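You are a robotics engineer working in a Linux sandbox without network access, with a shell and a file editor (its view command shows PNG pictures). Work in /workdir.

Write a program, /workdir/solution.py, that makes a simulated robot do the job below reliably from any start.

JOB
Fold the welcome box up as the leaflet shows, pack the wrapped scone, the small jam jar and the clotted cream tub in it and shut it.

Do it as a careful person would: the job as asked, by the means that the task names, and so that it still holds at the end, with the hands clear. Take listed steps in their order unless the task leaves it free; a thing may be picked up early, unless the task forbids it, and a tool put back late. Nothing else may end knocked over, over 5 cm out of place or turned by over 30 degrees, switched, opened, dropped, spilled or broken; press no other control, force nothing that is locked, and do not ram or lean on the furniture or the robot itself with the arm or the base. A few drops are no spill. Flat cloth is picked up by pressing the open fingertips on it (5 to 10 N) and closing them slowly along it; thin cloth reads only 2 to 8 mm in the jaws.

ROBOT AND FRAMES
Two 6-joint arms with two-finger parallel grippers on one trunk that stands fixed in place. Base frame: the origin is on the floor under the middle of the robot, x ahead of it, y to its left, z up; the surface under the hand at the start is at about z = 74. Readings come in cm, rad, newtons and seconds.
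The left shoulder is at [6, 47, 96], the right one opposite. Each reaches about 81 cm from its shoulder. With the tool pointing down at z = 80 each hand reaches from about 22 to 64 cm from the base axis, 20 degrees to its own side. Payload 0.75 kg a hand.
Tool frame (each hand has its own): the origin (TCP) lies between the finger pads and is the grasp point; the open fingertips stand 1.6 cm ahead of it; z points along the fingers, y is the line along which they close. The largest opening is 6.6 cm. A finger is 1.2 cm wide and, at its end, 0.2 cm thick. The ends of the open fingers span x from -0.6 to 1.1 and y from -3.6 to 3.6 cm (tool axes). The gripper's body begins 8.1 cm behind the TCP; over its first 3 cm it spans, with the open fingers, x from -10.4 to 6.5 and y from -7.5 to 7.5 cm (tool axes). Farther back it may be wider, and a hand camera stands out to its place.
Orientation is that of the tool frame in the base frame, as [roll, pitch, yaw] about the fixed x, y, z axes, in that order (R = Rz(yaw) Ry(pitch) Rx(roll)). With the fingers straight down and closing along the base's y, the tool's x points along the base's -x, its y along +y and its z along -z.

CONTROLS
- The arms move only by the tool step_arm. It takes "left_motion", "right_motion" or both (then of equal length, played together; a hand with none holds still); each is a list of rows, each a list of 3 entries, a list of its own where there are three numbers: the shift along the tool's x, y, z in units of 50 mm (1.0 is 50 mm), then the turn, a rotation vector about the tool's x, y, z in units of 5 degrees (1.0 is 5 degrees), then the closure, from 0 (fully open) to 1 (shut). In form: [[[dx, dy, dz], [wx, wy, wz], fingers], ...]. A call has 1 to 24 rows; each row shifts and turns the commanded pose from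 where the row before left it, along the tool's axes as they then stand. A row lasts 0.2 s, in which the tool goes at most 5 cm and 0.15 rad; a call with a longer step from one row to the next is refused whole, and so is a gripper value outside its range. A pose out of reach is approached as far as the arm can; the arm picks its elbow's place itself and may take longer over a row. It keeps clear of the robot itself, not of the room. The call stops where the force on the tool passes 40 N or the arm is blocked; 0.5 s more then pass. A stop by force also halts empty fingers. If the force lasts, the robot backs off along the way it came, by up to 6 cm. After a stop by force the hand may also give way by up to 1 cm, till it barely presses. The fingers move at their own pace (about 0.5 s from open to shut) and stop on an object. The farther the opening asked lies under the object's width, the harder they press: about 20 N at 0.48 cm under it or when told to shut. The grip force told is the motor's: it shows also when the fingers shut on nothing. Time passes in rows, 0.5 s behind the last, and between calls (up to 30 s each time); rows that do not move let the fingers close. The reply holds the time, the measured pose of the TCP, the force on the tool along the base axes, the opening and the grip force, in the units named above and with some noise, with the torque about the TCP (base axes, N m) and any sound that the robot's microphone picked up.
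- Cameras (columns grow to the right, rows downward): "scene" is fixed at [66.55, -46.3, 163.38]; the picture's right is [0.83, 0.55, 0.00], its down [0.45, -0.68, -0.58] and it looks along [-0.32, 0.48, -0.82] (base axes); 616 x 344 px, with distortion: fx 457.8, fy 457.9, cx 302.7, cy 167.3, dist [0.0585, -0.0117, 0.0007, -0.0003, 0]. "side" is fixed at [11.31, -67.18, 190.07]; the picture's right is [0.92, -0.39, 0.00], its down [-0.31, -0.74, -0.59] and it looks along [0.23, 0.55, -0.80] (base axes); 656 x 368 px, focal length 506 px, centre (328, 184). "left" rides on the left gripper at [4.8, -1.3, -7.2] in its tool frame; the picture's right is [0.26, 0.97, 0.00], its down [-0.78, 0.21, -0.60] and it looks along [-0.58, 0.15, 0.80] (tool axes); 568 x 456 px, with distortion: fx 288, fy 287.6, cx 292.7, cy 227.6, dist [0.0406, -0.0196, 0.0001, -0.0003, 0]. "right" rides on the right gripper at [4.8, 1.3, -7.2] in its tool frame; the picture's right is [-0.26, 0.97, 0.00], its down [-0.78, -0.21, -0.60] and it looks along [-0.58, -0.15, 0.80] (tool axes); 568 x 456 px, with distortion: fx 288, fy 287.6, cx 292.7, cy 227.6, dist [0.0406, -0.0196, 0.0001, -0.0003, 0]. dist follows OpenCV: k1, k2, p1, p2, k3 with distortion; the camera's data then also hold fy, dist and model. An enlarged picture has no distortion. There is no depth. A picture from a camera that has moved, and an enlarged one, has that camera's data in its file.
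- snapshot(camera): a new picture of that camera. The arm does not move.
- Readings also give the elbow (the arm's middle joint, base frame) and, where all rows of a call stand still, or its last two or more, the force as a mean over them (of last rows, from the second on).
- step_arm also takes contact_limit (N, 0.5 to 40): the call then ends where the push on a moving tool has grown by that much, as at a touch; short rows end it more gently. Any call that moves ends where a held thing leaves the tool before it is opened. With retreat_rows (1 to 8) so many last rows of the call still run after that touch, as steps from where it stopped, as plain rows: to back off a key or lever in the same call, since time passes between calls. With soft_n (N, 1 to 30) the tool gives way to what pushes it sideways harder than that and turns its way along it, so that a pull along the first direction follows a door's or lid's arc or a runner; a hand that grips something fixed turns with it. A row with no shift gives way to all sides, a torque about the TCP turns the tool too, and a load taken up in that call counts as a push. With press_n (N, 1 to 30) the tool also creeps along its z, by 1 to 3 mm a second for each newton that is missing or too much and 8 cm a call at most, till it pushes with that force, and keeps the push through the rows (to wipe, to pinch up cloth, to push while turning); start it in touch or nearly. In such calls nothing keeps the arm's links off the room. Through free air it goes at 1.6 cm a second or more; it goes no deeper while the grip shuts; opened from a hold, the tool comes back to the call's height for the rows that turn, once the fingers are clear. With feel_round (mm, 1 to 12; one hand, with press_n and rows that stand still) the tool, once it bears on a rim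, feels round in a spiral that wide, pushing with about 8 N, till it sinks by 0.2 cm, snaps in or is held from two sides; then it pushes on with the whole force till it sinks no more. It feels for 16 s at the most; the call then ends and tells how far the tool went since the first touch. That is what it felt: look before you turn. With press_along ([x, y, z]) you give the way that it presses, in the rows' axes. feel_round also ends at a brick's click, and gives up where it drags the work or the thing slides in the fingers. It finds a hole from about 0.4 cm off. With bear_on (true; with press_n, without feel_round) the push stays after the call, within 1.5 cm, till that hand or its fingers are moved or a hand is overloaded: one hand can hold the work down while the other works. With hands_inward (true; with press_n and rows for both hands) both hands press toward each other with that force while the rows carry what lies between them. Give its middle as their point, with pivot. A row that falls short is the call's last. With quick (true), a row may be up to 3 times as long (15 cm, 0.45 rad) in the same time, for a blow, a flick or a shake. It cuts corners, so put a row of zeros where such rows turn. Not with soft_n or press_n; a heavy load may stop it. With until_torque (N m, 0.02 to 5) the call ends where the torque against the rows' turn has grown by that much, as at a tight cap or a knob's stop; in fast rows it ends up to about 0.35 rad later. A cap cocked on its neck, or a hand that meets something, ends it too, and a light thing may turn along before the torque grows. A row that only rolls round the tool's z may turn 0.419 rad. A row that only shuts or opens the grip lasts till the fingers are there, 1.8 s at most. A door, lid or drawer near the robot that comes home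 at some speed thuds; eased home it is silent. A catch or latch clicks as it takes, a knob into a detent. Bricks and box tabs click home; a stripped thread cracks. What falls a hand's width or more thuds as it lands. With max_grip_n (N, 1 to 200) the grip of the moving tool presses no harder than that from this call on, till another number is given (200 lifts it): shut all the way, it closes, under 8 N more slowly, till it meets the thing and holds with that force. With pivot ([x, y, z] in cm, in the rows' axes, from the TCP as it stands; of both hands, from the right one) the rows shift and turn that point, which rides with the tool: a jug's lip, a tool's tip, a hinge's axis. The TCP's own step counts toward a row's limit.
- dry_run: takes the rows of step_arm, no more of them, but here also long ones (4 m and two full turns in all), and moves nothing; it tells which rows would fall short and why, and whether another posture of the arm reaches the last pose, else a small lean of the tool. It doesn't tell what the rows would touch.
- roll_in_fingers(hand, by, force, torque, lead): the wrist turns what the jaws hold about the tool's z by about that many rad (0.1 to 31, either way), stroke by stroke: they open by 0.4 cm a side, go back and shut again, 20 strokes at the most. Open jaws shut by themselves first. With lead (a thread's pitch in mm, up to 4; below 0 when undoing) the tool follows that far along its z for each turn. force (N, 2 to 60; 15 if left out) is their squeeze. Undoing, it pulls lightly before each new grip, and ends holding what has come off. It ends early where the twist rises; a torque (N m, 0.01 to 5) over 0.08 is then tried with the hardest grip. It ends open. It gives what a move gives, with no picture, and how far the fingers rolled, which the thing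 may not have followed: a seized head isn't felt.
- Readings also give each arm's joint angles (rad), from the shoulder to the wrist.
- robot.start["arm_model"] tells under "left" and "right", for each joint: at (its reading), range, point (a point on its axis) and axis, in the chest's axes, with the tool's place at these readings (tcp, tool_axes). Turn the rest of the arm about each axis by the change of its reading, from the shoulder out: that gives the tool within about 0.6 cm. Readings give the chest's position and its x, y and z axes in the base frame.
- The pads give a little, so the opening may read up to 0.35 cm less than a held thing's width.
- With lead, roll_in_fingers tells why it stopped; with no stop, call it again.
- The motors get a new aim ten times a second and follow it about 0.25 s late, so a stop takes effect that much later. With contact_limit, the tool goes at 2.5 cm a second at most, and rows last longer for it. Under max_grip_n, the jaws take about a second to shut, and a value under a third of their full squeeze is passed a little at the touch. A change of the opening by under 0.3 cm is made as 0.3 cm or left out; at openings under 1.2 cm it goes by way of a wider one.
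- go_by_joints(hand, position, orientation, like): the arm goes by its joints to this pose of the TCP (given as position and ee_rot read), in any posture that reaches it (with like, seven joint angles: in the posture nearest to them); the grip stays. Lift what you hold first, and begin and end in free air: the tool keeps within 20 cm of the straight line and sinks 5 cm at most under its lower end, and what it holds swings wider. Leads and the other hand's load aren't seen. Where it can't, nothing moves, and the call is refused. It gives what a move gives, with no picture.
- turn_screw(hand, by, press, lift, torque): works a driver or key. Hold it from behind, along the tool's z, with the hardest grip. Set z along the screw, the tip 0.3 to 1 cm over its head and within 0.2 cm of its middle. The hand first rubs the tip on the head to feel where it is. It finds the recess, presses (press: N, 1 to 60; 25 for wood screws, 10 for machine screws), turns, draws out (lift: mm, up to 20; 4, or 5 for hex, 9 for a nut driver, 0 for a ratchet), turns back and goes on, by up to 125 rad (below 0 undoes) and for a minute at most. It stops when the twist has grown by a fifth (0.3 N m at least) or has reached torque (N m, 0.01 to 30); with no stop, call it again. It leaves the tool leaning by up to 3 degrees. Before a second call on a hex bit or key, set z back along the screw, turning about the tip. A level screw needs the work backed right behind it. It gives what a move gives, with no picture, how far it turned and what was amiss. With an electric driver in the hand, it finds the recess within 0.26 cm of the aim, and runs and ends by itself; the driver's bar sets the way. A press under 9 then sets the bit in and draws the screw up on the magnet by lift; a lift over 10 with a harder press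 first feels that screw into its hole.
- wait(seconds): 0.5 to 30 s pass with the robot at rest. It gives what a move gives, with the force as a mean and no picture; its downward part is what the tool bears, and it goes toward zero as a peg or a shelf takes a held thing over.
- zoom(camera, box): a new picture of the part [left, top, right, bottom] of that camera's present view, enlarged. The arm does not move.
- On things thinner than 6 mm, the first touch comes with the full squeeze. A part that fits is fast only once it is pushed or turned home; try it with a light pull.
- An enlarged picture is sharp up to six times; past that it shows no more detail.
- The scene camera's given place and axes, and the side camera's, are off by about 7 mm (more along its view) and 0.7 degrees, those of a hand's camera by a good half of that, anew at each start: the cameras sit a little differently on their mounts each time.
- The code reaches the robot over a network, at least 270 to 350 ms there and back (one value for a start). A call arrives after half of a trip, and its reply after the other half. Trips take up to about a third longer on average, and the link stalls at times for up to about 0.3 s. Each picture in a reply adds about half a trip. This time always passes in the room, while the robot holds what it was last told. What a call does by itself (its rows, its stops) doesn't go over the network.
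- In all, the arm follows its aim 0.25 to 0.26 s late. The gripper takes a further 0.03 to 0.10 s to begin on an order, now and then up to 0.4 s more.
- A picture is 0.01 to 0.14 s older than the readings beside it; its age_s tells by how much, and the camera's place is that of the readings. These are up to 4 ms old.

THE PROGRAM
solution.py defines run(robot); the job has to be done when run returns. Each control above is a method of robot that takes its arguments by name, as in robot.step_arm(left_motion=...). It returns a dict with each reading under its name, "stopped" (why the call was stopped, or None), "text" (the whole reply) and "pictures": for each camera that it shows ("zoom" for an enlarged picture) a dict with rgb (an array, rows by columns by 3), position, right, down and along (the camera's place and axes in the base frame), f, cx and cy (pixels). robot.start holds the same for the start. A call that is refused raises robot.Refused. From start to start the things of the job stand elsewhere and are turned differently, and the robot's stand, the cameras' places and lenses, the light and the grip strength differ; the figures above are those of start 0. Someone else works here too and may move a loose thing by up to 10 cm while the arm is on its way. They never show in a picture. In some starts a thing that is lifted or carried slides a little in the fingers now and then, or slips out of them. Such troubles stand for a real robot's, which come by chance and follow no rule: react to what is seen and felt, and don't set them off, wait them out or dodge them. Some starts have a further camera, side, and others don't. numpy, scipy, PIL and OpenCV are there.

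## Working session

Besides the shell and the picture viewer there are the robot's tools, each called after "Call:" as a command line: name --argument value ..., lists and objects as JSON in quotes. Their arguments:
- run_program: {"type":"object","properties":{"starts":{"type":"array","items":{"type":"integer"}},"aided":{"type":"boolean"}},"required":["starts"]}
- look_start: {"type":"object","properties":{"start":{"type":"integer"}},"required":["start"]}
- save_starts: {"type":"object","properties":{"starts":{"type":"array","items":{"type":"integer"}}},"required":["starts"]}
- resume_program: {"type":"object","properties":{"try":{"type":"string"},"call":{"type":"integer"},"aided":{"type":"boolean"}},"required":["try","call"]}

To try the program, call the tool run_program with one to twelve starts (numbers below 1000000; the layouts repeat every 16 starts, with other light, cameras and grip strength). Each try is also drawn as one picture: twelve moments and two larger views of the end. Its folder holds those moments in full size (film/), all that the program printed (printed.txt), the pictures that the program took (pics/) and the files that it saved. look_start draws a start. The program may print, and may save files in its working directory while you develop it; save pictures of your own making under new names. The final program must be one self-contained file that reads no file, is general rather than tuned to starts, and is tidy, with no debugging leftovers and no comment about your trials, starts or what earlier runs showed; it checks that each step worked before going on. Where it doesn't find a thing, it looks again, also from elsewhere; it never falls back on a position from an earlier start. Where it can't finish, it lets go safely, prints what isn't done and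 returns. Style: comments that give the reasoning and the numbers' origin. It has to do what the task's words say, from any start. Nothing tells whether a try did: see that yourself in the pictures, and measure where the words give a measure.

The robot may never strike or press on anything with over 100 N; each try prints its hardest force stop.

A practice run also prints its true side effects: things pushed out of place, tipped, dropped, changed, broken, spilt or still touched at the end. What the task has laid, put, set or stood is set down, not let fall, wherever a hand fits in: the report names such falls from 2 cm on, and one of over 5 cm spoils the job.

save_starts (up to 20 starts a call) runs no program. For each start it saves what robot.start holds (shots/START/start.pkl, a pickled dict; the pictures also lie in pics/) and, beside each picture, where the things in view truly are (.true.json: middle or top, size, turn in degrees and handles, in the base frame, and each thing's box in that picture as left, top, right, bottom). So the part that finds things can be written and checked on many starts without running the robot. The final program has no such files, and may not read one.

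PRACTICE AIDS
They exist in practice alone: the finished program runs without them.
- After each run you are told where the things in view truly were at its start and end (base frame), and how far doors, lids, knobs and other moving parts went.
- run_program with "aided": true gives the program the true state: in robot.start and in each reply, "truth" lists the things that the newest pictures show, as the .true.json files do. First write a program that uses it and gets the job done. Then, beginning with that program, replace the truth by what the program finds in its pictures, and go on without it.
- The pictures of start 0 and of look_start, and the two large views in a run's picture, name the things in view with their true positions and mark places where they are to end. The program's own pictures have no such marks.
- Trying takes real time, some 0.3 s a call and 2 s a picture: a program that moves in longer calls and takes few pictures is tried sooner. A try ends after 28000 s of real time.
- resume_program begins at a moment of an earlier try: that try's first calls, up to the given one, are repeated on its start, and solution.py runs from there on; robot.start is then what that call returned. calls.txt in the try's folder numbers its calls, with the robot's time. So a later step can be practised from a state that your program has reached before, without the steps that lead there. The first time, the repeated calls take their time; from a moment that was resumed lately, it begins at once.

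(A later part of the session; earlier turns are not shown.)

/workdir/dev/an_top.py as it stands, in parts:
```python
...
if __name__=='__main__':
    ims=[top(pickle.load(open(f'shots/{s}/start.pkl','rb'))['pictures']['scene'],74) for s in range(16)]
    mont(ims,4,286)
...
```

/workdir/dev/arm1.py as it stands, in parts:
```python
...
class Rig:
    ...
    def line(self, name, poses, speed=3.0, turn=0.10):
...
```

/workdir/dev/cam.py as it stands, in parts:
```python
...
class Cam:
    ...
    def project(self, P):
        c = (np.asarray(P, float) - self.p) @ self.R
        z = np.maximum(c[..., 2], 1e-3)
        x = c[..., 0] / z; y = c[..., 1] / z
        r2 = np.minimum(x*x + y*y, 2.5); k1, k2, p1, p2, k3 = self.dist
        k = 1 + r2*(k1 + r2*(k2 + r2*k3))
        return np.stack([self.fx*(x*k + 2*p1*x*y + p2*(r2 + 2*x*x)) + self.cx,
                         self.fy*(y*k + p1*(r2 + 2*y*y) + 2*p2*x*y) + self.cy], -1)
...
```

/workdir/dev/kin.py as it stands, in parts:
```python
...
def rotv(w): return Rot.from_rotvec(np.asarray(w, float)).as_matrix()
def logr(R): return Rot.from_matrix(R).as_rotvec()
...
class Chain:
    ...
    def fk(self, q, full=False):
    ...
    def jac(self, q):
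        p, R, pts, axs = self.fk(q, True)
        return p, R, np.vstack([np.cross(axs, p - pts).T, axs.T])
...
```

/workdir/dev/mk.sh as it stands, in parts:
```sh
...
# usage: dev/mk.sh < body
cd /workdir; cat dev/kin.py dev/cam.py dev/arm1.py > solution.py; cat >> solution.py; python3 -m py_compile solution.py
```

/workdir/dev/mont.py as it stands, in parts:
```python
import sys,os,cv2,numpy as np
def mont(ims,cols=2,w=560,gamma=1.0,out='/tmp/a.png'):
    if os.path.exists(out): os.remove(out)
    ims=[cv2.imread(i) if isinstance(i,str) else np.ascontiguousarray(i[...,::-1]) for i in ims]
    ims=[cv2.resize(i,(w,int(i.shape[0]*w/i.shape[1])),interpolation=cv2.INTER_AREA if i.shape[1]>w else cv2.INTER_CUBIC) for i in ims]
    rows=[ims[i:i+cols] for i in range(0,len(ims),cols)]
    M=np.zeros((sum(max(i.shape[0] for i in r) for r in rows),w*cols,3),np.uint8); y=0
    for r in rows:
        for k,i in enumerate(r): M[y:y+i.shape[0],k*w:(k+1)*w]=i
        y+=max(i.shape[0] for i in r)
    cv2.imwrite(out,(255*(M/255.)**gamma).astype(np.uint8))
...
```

Call:
run_program --starts '[5,13]'

```text
start 5: the program ran to its end; ended at 141 s after 72 calls; force stops 0; side effects: none; picture: runs/022_start5/film.png
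truly, at the start (base frame, cm): welcome box middle [44.8, 3.0, 74.1], turned -6.0 degrees; wrapped scone middle [61.6, -16.2, 75.5], turned 135.0 degrees; welcome box inside top [44.8, 3.2, 74.3], turned -6.0 degrees; small jam jar middle [44.7, -21.6, 75.6], turned 63.0 degrees; clotted cream tub middle [38.3, -30.2, 75.3], turned -17.0 degrees; welcome box left side middle [33.6, 4.3, 74.1], turned to -0.0 degrees (shut 90.0, open 0.0); welcome box left back ear middle [34.8, 15.0, 74.1], turned to 0.0 degrees (shut 90.0, open 0.0); welcome box back wall middle [46.0, 13.8, 74.1], turned to -0.0 degrees (shut 90.0, open 0.0); welcome box left front ear middle [32.4, -6.4, 74.1], turned to -0.0 degrees (shut 90.0, open 0.0); welcome box front wall middle [43.6, -7.7, 74.1], turned to -0.0 degrees (shut 90.0, open 0.0); welcome box inner wall middle [43.0, -13.6, 74.1], turned to -0.0 degrees (shut 90.0, open 0.0); welcome box left lid wing middle [37.0, 25.5, 74.1], turned to 0.0 degrees (shut 90.0, open 0.0); welcome box wall top middle [43.3, -10.7, 74.1], turned to -0.0 degrees (shut 90.0, open 0.0); welcome box lid middle [47.2, 24.0, 74.1], turned to 0.0 degrees (shut 90.0, open 0.0); welcome box right side middle [56.1, 1.8, 74.1], turned to -0.0 degrees (shut 90.0, open 0.0); welcome box right back ear middle [57.2, 12.5, 74.1], turned to 0.0 degrees (shut 90.0, open 0.0)
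truly, at the end (base frame, cm): welcome box middle [44.8, 3.0, 74.1], turned -6.0 degrees; wrapped scone middle [61.6, -16.2, 75.5], turned 135.0 degrees; welcome box inside top [44.8, 3.2, 74.3], turned -6.0 degrees; small jam jar middle [44.7, -21.6, 75.6], turned 63.0 degrees; clotted cream tub middle [38.3, -30.2, 75.3], turned -17.0 degrees; welcome box lid middle [47.2, 24.0, 74.1], turned to 0.0 degrees (shut 90.0, open 0.0); welcome box inner wall middle [43.0, -13.6, 74.1], turned to -0.0 degrees (shut 90.0, open 0.0); welcome box lid flap middle [48.2, 33.8, 74.1], turned to 0.0 degrees (shut 90.0, open 0.0); welcome box left front ear middle [32.4, -6.4, 74.1], turned to -0.0 degrees (shut 90.0, open 0.0); welcome box left lid wing middle [37.0, 25.5, 74.1], turned to 0.0 degrees (shut 90.0, open 0.0); welcome box wall top middle [43.3, -10.7, 74.1], turned to -0.0 degrees (shut 90.0, open 0.0); welcome box right lid wing middle [57.4, 23.2, 74.1], turned to 0.0 degrees (shut 90.0, open 0.0); welcome box back wall middle [46.0, 13.8, 74.1], turned to -0.0 degrees (shut 90.0, open 0.0); welcome box front wall middle [43.6, -7.7, 74.1], turned to -0.0 degrees (shut 90.0, open 0.0); welcome box left back ear middle [34.8, 15.0, 74.1], turned to 0.0 degrees (shut 90.0, open 0.0); welcome box right back ear middle [57.2, 12.5, 74.1], turned to 0.0 degrees (shut 90.0, open 0.0)
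truly, parts that move: welcome box left side turns from 90 (shut) to 0 (open) degrees: -0 at the start, -0 to -0 on the way, -0 at the end; welcome box left back ear turns from 90 (shut) to 0 (open) degrees: 0 at the start, 0 to 0 on the way, 0 at the end; welcome box back wall turns from 90 (shut) to 0 (open) degrees: -0 at the start, -0 to -0 on the way, -0 at the end; welcome box left front ear turns from 90 (shut) to 0 (open) degrees: -0 at the start, -0 to -0 on the way, -0 at the end; welcome box front wall turns from 90 (shut) to 0 (open) degrees: -0 at the start, -0 to -0 on the way, -0 at the end; welcome box inner wall turns from 90 (shut) to 0 (open) degrees: -0 at the start, -0 to -0 on the way, -0 at the end; welcome box left lid wing turns from 90 (shut) to 0 (open) degrees: 0 at the start, 0 to 0 on the way, 0 at the end; welcome box wall top turns from 90 (shut) to 0 (open) degrees: -0 at the start, -0 to -0 on the way, -0 at the end

start 13: the program ran to its end; ended at 139 s after 72 calls; force stops 0; side effects: none; picture: runs/022_start13/film.png
truly, at the start (base frame, cm): welcome box middle [36.5, 9.6, 74.1], turned 8.0 degrees; wrapped scone middle [56.1, -11.2, 75.5], turned 140.0 degrees; welcome box inside top [36.5, 9.8, 74.3], turned 8.0 degrees; small jam jar middle [37.9, -16.4, 75.6], turned 19.0 degrees; clotted cream tub middle [36.8, -26.2, 75.3], turned -172.0 degrees; welcome box left side middle [25.3, 8.0, 74.1], turned to -0.0 degrees (shut 90.0, open 0.0); welcome box front wall middle [38.1, -1.1, 74.1], turned to -0.0 degrees (shut 90.0, open 0.0); welcome box back wall middle [34.9, 20.3, 74.1], turned to -0.0 degrees (shut 90.0, open 0.0); welcome box wall top middle [38.5, -4.0, 74.1], turned to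 -0.0 degrees (shut 90.0, open 0.0); welcome box left front ear middle [26.9, -2.7, 74.1], turned to -0.0 degrees (shut 90.0, open 0.0); welcome box right side middle [47.7, 11.3, 74.1], turned to -0.0 degrees (shut 90.0, open 0.0); welcome box left back ear middle [23.7, 18.6, 74.1], turned to 0.0 degrees (shut 90.0, open 0.0); welcome box inner wall middle [38.9, -7.0, 74.1], turned to -0.0 degrees (shut 90.0, open 0.0); welcome box right front ear middle [49.2, 0.6, 74.1], turned to -0.0 degrees (shut 90.0, open 0.0); welcome box right back ear middle [46.1, 21.9, 74.1], turned to 0.0 degrees (shut 90.0, open 0.0); welcome box lid middle [33.4, 30.5, 74.1], turned to 0.0 degrees (shut 90.0, open 0.0)
truly, at the end (base frame, cm): welcome box middle [36.5, 9.6, 74.1], turned 8.0 degrees; wrapped scone middle [56.1, -11.2, 75.5], turned 140.0 degrees; welcome box inside top [36.5, 9.8, 74.3], turned 8.0 degrees; small jam jar middle [37.9, -16.4, 75.6], turned 19.0 degrees; clotted cream tub middle [36.8, -26.2, 75.3], turned -172.0 degrees; welcome box right back ear middle [46.1, 21.9, 74.1], turned to 0.0 degrees (shut 90.0, open 0.0); welcome box right lid wing middle [43.5, 32.4, 74.1], turned to 0.0 degrees (shut 90.0, open 0.0); welcome box inner wall middle [38.9, -7.0, 74.1], turned to -0.0 degrees (shut 90.0, open 0.0); welcome box back wall middle [34.9, 20.3, 74.1], turned to -0.0 degrees (shut 90.0, open 0.0); welcome box wall top middle [38.5, -4.0, 74.1], turned to -0.0 degrees (shut 90.0, open 0.0); welcome box lid middle [33.4, 30.5, 74.1], turned to 0.0 degrees (shut 90.0, open 0.0); welcome box left front ear middle [26.9, -2.7, 74.1], turned to -0.0 degrees (shut 90.0, open 0.0); welcome box right side middle [47.7, 11.3, 74.1], turned to -0.0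 degrees (shut 90.0, open 0.0); welcome box front wall middle [38.1, -1.1, 74.1], turned to -0.0 degrees (shut 90.0, open 0.0); welcome box lid flap middle [32.0, 40.3, 74.1], turned to 0.0 degrees (shut 90.0, open 0.0); leaflet middle [72.7, 21.4, 87.3], turned -94.0 degrees
truly, parts that move: welcome box left side turns from 90 (shut) to 0 (open) degrees: -0 at the start, -0 to -0 on the way, -0 at the end; welcome box front wall turns from 90 (shut) to 0 (open) degrees: -0 at the start, -0 to -0 on the way, -0 at the end; welcome box back wall turns from 90 (shut) to 0 (open) degrees: -0 at the start, -0 to -0 on the way, -0 at the end; welcome box wall top turns from 90 (shut) to 0 (open) degrees: -0 at the start, -0 to -0 on the way, -0 at the end; welcome box left front ear turns from 90 (shut) to 0 (open) degrees: -0 at the start, -0 to -0 on the way, -0 at the end; welcome box right side turns from 90 (shut) to 0 (open) degrees: -0 at the start, -0 to -0 on the way, -0 at the end; welcome box left back ear turns from 90 (shut) to 0 (open) degrees: 0 at the start, 0 to 0 on the way, 0 at the end; welcome box inner wall turns from 90 (shut) to 0 (open) degrees: -0 at the start, -0 to -0 on the way, -0 at the end
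```

```bash
cd /workdir; cat > dev/an_fric.py <<'E'
import pickle,sys,numpy as np
exec(open('dev/kin.py').read())
np.set_printoptions(precision=4,suppress=True,linewidth=170)
import matplotlib; matplotlib.use('Agg'); import matplotlib.pyplot as plt
fig,ax=plt.subplots(3,6,figsize=(18,9))
for ci,d in enumerate(('022_start5','022_start13')):
  log,model=pickle.load(open(f'runs/{d}/log.pkl','rb'))
  for hi,n in enumerate(('left','right')):
    ch=Chain(model[n],np.array([0,0,96.])); E=[];S=[];T=[];G=[]
    for i,(tag,r) in enumerate(log):
        if tag in('arrive','d0'): continue
        qc,qm,F,M,mF=r[n]; p,R,J=ch.jac(qm); _,_,pts,axs=ch.fk(qm,True)
        S.append(np.sign(qc-log[i-1][1][n][0])); E.append(qc-qm)
        T.append(J[:3].T@np.array(mF if mF is not None else F)/100+J[3:].T@np.array(M))
        com=p-12*R[:,2]
        g=np.array([np.cross(com-pts[j],[0,0,1.])@axs[j] for j in range(6)])
        G.append(g)
    E,S,T,G=map(np.array,(E,S,T,G))
    print(d,n)
    for j in range(6):
        A=np.c_[S[:,j],np.ones(len(E)),G[:,j]-G[:,j].mean()*0,S[:,j]*(np.abs(G[:,j])-np.abs(G[:,j]).mean())]
        if j==0: A=A[:,:2]
        c=np.linalg.lstsq(A,E[:,j],rcond=None)[0]
        k=np.polyfit(E[:,j],T[:,j],1)
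        print('  j',j,'fric,bias,sag,load',c*1000,'rms %.2f'%(1000*np.std(E[:,j]-A@c)),'kp %.1f c %.2f rms %.2f'%(k[0],k[1],np.std(T[:,j]-np.polyval(k,E[:,j]))),'G',np.round([G[:,j].min(),G[:,j].max()]))
        ax[ci,j].plot(G[:,j] if j else np.arange(len(E)),E[:,j]*1000,'.'); ax[2,j].plot(E[:,j]*1000,T[:,j],'.')
plt.tight_layout(); plt.savefig('/tmp/a.png',dpi=70)
E
python3 dev/an_fric.py
```

```text
Traceback (most recent call last):
  File "/workdir/dev/an_fric.py", line 4, in <module>
    import matplotlib; matplotlib.use('Agg'); import matplotlib.pyplot as plt
    ^^^^^^^^^^^^^^^^^
ModuleNotFoundError: No module named 'matplotlib'
```

```bash
cd /workdir; sed -i '/matplotlib/d; /^fig,ax/d; /ax\[ci,j\]/d; /^plt/d' dev/an_fric.py; sed -i 's/precision=4/precision=2/' dev/an_fric.py; python3 dev/an_fric.py
```

```text
022_start5 left
  j 0 fric,bias,sag,load [ 2.75 -0.  ] rms 2.12 kp -41.0 c -0.12 rms 0.74 G [0. 0.]
  j 1 fric,bias,sag,load [17.67 18.56  0.55  0.26] rms 2.99 kp -56.2 c 0.23 rms 1.12 G [-53. -32.]
  j 2 fric,bias,sag,load [ 7.28 21.18  0.9   0.3 ] rms 3.46 kp -255.5 c -0.44 rms 1.62 G [-29. -22.]
  j 3 fric,bias,sag,load [ 2.99 -9.3  -0.17 -0.8 ] rms 8.84 kp 1.9 c 0.05 rms 0.32 G [-2.  4.]
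  j 4 fric,bias,sag,load [ 3.98 -1.11 -1.    0.74] rms 4.10 kp -81.2 c -0.16 rms 1.51 G [-4.  2.]
  j 5 fric,bias,sag,load [  3.15   6.82 698.17 146.5 ] rms 9.00 kp -1.6 c 0.01 rms 0.06 G [-0.  0.]
022_start5 right
  j 0 fric,bias,sag,load [2.01 0.76] rms 1.96 kp -140.7 c 0.16 rms 0.76 G [0. 0.]
  j 1 fric,bias,sag,load [15.8  18.53  0.63  0.45] rms 3.08 kp -61.3 c -0.01 rms 1.11 G [-48. -28.]
  j 2 fric,bias,sag,load [ 6.72 -6.55 -0.34 -0.44] rms 4.12 kp -256.9 c 0.81 rms 1.54 G [-30. -23.]
  j 3 fric,bias,sag,load [ 1.81 -3.7  -0.19 -0.11] rms 4.80 kp 11.6 c 0.06 rms 0.29 G [-1.  4.]
  j 4 fric,bias,sag,load [ 3.75 -4.98  0.13 -1.06] rms 3.38 kp -148.1 c -0.80 rms 1.35 G [-3.  2.]
  j 5 fric,bias,sag,load [   1.86    1.05 1466.06 -547.54] rms 5.67 kp -5.4 c 0.02 rms 0.05 G [-0.  0.]
022_start13 left
  j 0 fric,bias,sag,load [2.26 1.06] rms 2.93 kp -60.5 c -0.05 rms 0.72 G [0. 0.]
  j 1 fric,bias,sag,load [17.5  25.16  0.67  0.23] rms 2.67 kp -59.8 c 0.30 rms 1.13 G [-53. -32.]
  j 2 fric,bias,sag,load [7.44 3.89 0.28 0.17] rms 4.44 kp -241.5 c -0.66 rms 1.69 G [-29. -22.]
  j 3 fric,bias,sag,load [  2.96 -11.37   0.3   -1.68] rms 14.67 kp -0.5 c 0.03 rms 0.35 G [-2.  4.]
  j 4 fric,bias,sag,load [ 3.37 -0.4  -1.34 -0.69] rms 4.31 kp -39.4 c -0.07 rms 1.52 G [-4.  2.]
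  j 5 fric,bias,sag,load [   2.39    8.43   -0.75 -452.77] rms 14.44 kp -0.7 c 0.01 rms 0.07 G [-0.  0.]
022_start13 right
  j 0 fric,bias,sag,load [2.42 0.68] rms 2.74 kp -96.2 c 0.07 rms 0.73 G [0. 0.]
  j 1 fric,bias,sag,load [16.87 16.01  0.57  0.31] rms 2.39 kp -58.0 c 0.05 rms 1.24 G [-47. -28.]
  j 2 fric,bias,sag,load [  8.02 -12.39  -0.53  -0.29] rms 2.95 kp -284.6 c 0.72 rms 1.22 G [-30. -23.]
  j 3 fric,bias,sag,load [ 2.78 -2.12  0.07 -0.22] rms 7.22 kp 7.6 c -0.00 rms 0.34 G [-1.  4.]
  j 4 fric,bias,sag,load [ 3.76 -4.51 -0.23  0.31] rms 3.13 kp -136.8 c -0.69 rms 1.47 G [-3.  2.]
  j 5 fric,bias,sag,load [   3.54    3.4  1841.98 -893.84] rms 8.55 kp -3.1 c 0.01 rms 0.07 G [-0.  0.]
```

```bash
cd /workdir; cat > dev/an_fric.py <<'E'
import pickle,sys,numpy as np
exec(open('dev/kin.py').read())
from scipy.optimize import least_squares
np.set_printoptions(precision=2,suppress=True,linewidth=170)
for ci,d in enumerate(('022_start5','022_start13')):
  log,model=pickle.load(open(f'runs/{d}/log.pkl','rb'))
  for hi,n in enumerate(('left','right')):
    ch=Chain(model[n],np.array([0,0,96.])); D=[]
    for i,(tag,r) in enumerate(log):
        if tag in('arrive','d0'): continue
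        qc,qm,F,M,mF=r[n]; p,R,J=ch.jac(qm); _,_,pts,axs=ch.fk(qm,True); pc,Rc=ch.fk(qc)
        com=p-14*R[:,2]
        g=np.array([np.cross(com-pts[j],[0,0,1.])@axs[j] for j in range(6)])
        cam=p-12*R[:,2]-9*R[:,0]
        g2=np.array([np.cross(cam-pts[j],[0,0,1.])@axs[j] for j in range(6)])
        ge=np.cross(pts[2]-pts[1],[0,0,1.])@axs[1]
        D.append((p,R,J,pc,Rc,np.sign(qc-log[i-1][1][n][0]),g,g2,ge,np.array(mF if mF is not None else F),np.array(M)))
    def pred(x,dd):
        p,R,J,pc,Rc,s,g,g2,ge,F,M=dd
        return s*(x[6:12]+np.array([0,x[12]*(abs(g[1])-40),0,0,0,0]))/1000+np.array([0,x[13]*g[1]+x[18]*ge,x[14]*g[2],x[15]*g2[3],x[16]*g2[4],x[17]*g2[5]])/1000
    def err(x,dd):
        p,R,J,pc,Rc=dd[:5]; Q=rotv(x[3:6]/1000)
        return np.r_[ch.p0+x[:3]+Q@(pc-ch.p0)-p,logr(Q@Rc@R.T)]
    def res(x): return np.concatenate([(err(x,dd)-dd[2]@pred(x,dd))*[1,1,1,20,20,20] for dd in D])
    o=least_squares(res,np.zeros(19),loss='soft_l1',f_scale=0.05); x=o.x
    print(d,n,'init',x[:3],x[3:6],'fric',x[6:12],'load',x[12:13],'sag',x[13:],'rms',np.sqrt((o.fun.reshape(-1,6)**2).mean(0)))
    for mode in ('force only','full'):
        A=[];b=[]
        for dd in D:
            J=dd[2].copy(); J[:3]/=100; e=dd[5]*(x[6:12]+np.array([0,x[12]*(abs(dd[6][1])-40),0,0,0,0]))/1000
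            P=np.linalg.pinv(J[:3].T) if mode=='force only' else np.linalg.solve(J@J.T+1e-4*np.eye(6),J)[:3]
            A.append(-P*e); b.append(dd[9])
        A=np.vstack(A); b=np.concatenate(b); k=np.linalg.lstsq(A,b,rcond=None)[0]
        print('    ',mode,'kp',k,'rms %.2f of %.2f'%(np.std(b-A@k),np.std(b)))
E
python3 dev/an_fric.py
```

```text
022_start5 left init [-0.04 -0.02  0.71] [-14.02  -9.23  -1.25] fric [ 2.51 18.5   7.81  1.97  3.36  2.22] load [0.26] sag [ 0.21  0.17  0.1   0.14 -0.19  0.44] rms [0.07 0.07 0.09 0.05 0.06 0.04]
     force only kp [    76.57    108.55    331.64    251.36    -88.97 201245.25] rms 2.30 of 5.33
     full kp [ 55.19 103.26 182.34 -46.68  42.84 -22.15] rms 1.13 of 5.33
022_start5 right init [0.07 0.01 0.57] [ 10.07 -10.08   0.51] fric [ 2.47 15.9   7.19  2.3   3.91  2.03] load [0.38] sag [ 0.24  0.23  0.07 -0.08 -0.43  0.43] rms [0.09 0.06 0.08 0.05 0.04 0.05]
     force only kp [   227.27    121.19    333.1     159.12     51.34 -44407.74] rms 2.15 of 4.95
     full kp [ 62.9  106.66 173.82  27.84  33.55 -22.89] rms 1.22 of 4.95
022_start13 left init [ 0.   -0.01  0.87] [-16.8  -13.99  -0.7 ] fric [ 2.85 17.49  7.74  2.53  2.85  2.76] load [0.25] sag [0.21 0.32 0.19 0.01 0.21 0.46] rms [0.06 0.08 0.08 0.06 0.07 0.06]
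     force only kp [   118.93    111.35    341.      254.28    -97.85 278362.29] rms 2.25 of 5.29
     full kp [ 87.52 104.2  188.51 -20.97  55.19 -21.  ] rms 1.09 of 5.29
022_start13 right init [0.02 0.01 0.51] [ 7.66 -9.12  2.45] fric [ 2.33 16.89  7.98  2.91  3.05  3.07] load [0.4] sag [ 0.31  0.16  0.13 -0.23 -0.09  0.28] rms [0.06 0.08 0.07 0.05 0.05 0.06]
     force only kp [   263.67    114.76    325.97    332.33     67.87 166400.24] rms 2.15 of 5.20
     full kp [ 72.97 102.2  176.71  -7.74  75.6  -21.11] rms 1.02 of 5.20
```

```bash
cd /workdir
cat > dev/an_lay.py <<'E'
import pickle,json,glob,numpy as np,cv2
exec(open('dev/kin.py').read()); exec(open('dev/cam.py').read())
tiles=[]
for s in range(16):
    st=pickle.load(open(f'shots/{s}/start.pkl','rb')); T={}
    for f in glob.glob(f'shots/{s}/pics/*.true.json'):
        d=json.load(open(f)); d=d if isinstance(d,list) else d['things']
        for t in d: T[t['name']]=t
    k=2.4; ys=np.arange(70,-65,-1/k); xs=np.arange(95,5,-1/k); X,Y=np.meshgrid(xs,ys,indexing='ij'); P=np.stack([X,Y,74+0*X],-1)
    im=np.zeros(X.shape+(3,),np.uint8)
    for c in ('side','scene'):
        cam=Cam(st['pictures'][c]); uv=cam.project(P).astype(np.float32); H,W=cam.rgb.shape[:2]
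        ok=(uv[...,0]>=0)&(uv[...,0]<W-1)&(uv[...,1]>=0)&(uv[...,1]<H-1); w=cv2.remap(cam.rgb,uv[...,0],uv[...,1],1)
        im[ok]=w[ok] if c=='scene' else w[ok]//2+20
    im=np.ascontiguousarray((255*(im/255.)**0.7).astype(np.uint8))
    px=lambda x,y:(int((70-y)*k),int((95-x)*k))
    for x in (27,55): cv2.line(im,px(x,70),px(x,-65),(0,255,0),1)
    for y in (-30,0): cv2.line(im,px(95,y),px(5,y),(0,255,0),1)
    L=T.get('leaflet')
    if L:
        a=np.radians(L['yaw']); R=np.array([[np.cos(a),-np.sin(a)],[np.sin(a),np.cos(a)]]); c=np.array([[1,1],[1,-1],[-1,-1],[-1,1]])*np.array(L['size'][:2])/2@R.T+L['centre'][:2]
        cv2.polylines(im,[np.array([px(*p) for p in c])],True,(255,0,0),1)
        print(s,'leaflet',L['centre'][:2],L['yaw'],'min x',c[:,0].min().round(1),'y',c[:,1].min().round(),c[:,1].max().round(),end=' ')
    else: print(s,end=' ')
    print([T[n]['centre'][:2] for n in('wrapped scone','small jam jar','clotted cream tub') if n in T],[(n,t['centre'][:2]) for n,t in T.items() if not n.startswith(('welcome','wrapped','small jam','clotted','leaflet','goal'))])
    cv2.putText(im,str(s),(3,16),0,0.6,(255,255,0),2); tiles.append(im)
cv2.imwrite('/tmp/a.png',np.vstack([np.hstack(tiles[i:i+4]) for i in range(0,16,4)])[...,::-1])
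E
python3 dev/an_lay.py
```

```text
0 [[41.4, -26.2], [45.5, -10.5], [58.4, -14.5]] []
1 [[51.1, -14.9], [60.1, 5.5], [30.2, -15.6]] []
2 [[40.0, -20.4], [48.3, -20.1], [42.8, -34.6]] []
3 [[57.6, -10.6], [47.7, -9.0], [38.4, -25.6]] []
4 [[30.9, -1.5], [62.6, 9.2], [43.9, -12.1]] []
5 [[61.6, -16.2], [44.7, -21.6], [38.3, -30.2]] []
6 [[32.2, -7.6], [50.2, -4.5], [46.9, -15.6]] []
7 leaflet [66.2, 24.4] -81.0 min x 53.4 y 2.0 47.0 [[43.4, -4.2], [30.4, -10.7], [50.9, -16.0]] []
8 [[53.0, -8.5], [37.6, -7.3], [34.0, -17.1]] []
9 [[34.9, -14.4], [50.1, -16.2], [28.6, -24.7]] []
10 [[45.0, -20.7], [34.2, -26.5], [65.6, -10.0]] []
11 [[31.4, -21.9], [45.1, -15.9], [63.1, -25.2]] []
12 [[41.2, -9.7], [53.9, -17.1], [28.3, -16.8]] []
13 [[56.1, -11.2], [37.9, -16.4], [36.8, -26.2]] []
14 [[50.4, -3.2], [29.7, 8.1], [44.1, -12.8]] []
15 [[50.6, -2.9], [34.4, -7.2], [59.3, 3.1]] []
```

View /tmp/a.png

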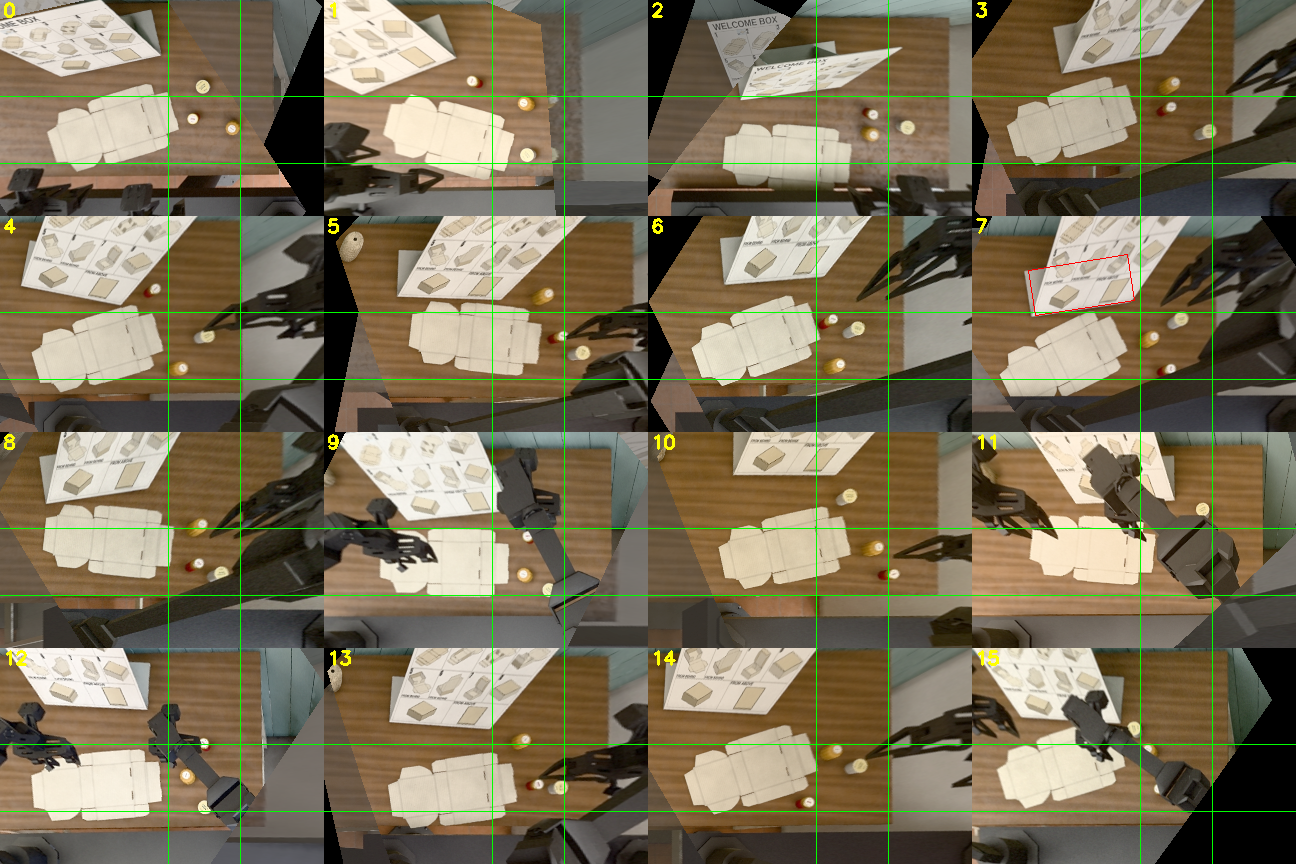

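```bash
cd /workdir
python3 -c "
import mujoco,pickle,numpy as np; print(mujoco.__version__)
st=pickle.load(open('shots/5/start.pkl','rb')); print([k for k in st]); m=st['arm_model']['left']
for k,v in m.items(): print(k,v)
"
```

```text
3.10.0
['stopped', 'text', 'time_s', 'left_position', 'left_ee_rot', 'left_wrist_force', 'left_torque', 'left_width', 'left_grip_force', 'left_joint angles', 'left_elbow', 'right_position', 'right_ee_rot', 'right_wrist_force', 'right_torque', 'right_width', 'right_grip_force', 'right_joint angles', 'right_elbow', 'chest position', 'chest axes', 'pictures', 'arm_model']
at [0.94789, 0.49288, 0.0, 1.02905, 0.00035, 1.63345, 0.94649]
range [[-3.05433, 3.05433], [-1.81514, 1.22173], [0.0, 0.0], [0.03491, 3.10669], [-3.05433, 3.05433], [-1.8326, 2.19911], [-3.05433, 3.05433]]
point [[6.0, 47.0, -4.8], [6.0, 47.0, 0.0], [6.0, 47.0, 0.0], [17.34, 31.21, 23.61], [29.0, 14.98, 24.59], [34.82, 6.87, 25.08], [34.74, 6.99, 14.6]]
axis [[0.0, 0.0, -1.0], [0.8122, 0.5834, 0.0], [0.0, 0.0, 0.0], [0.8122, 0.5834, 0.0], [-0.5827, 0.8112, -0.0489], [0.8122, 0.5834, -0.0003], [0.0082, -0.011, 0.9999]]
slides [False, False, False, False, False, False, False]
tcp [34.67, 7.09, 5.1]
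tool_axes [[-1.0, 0.0006, 0.0075], [0.0007, 0.9999, 0.011], [-0.0074, 0.011, -0.9999]]
```

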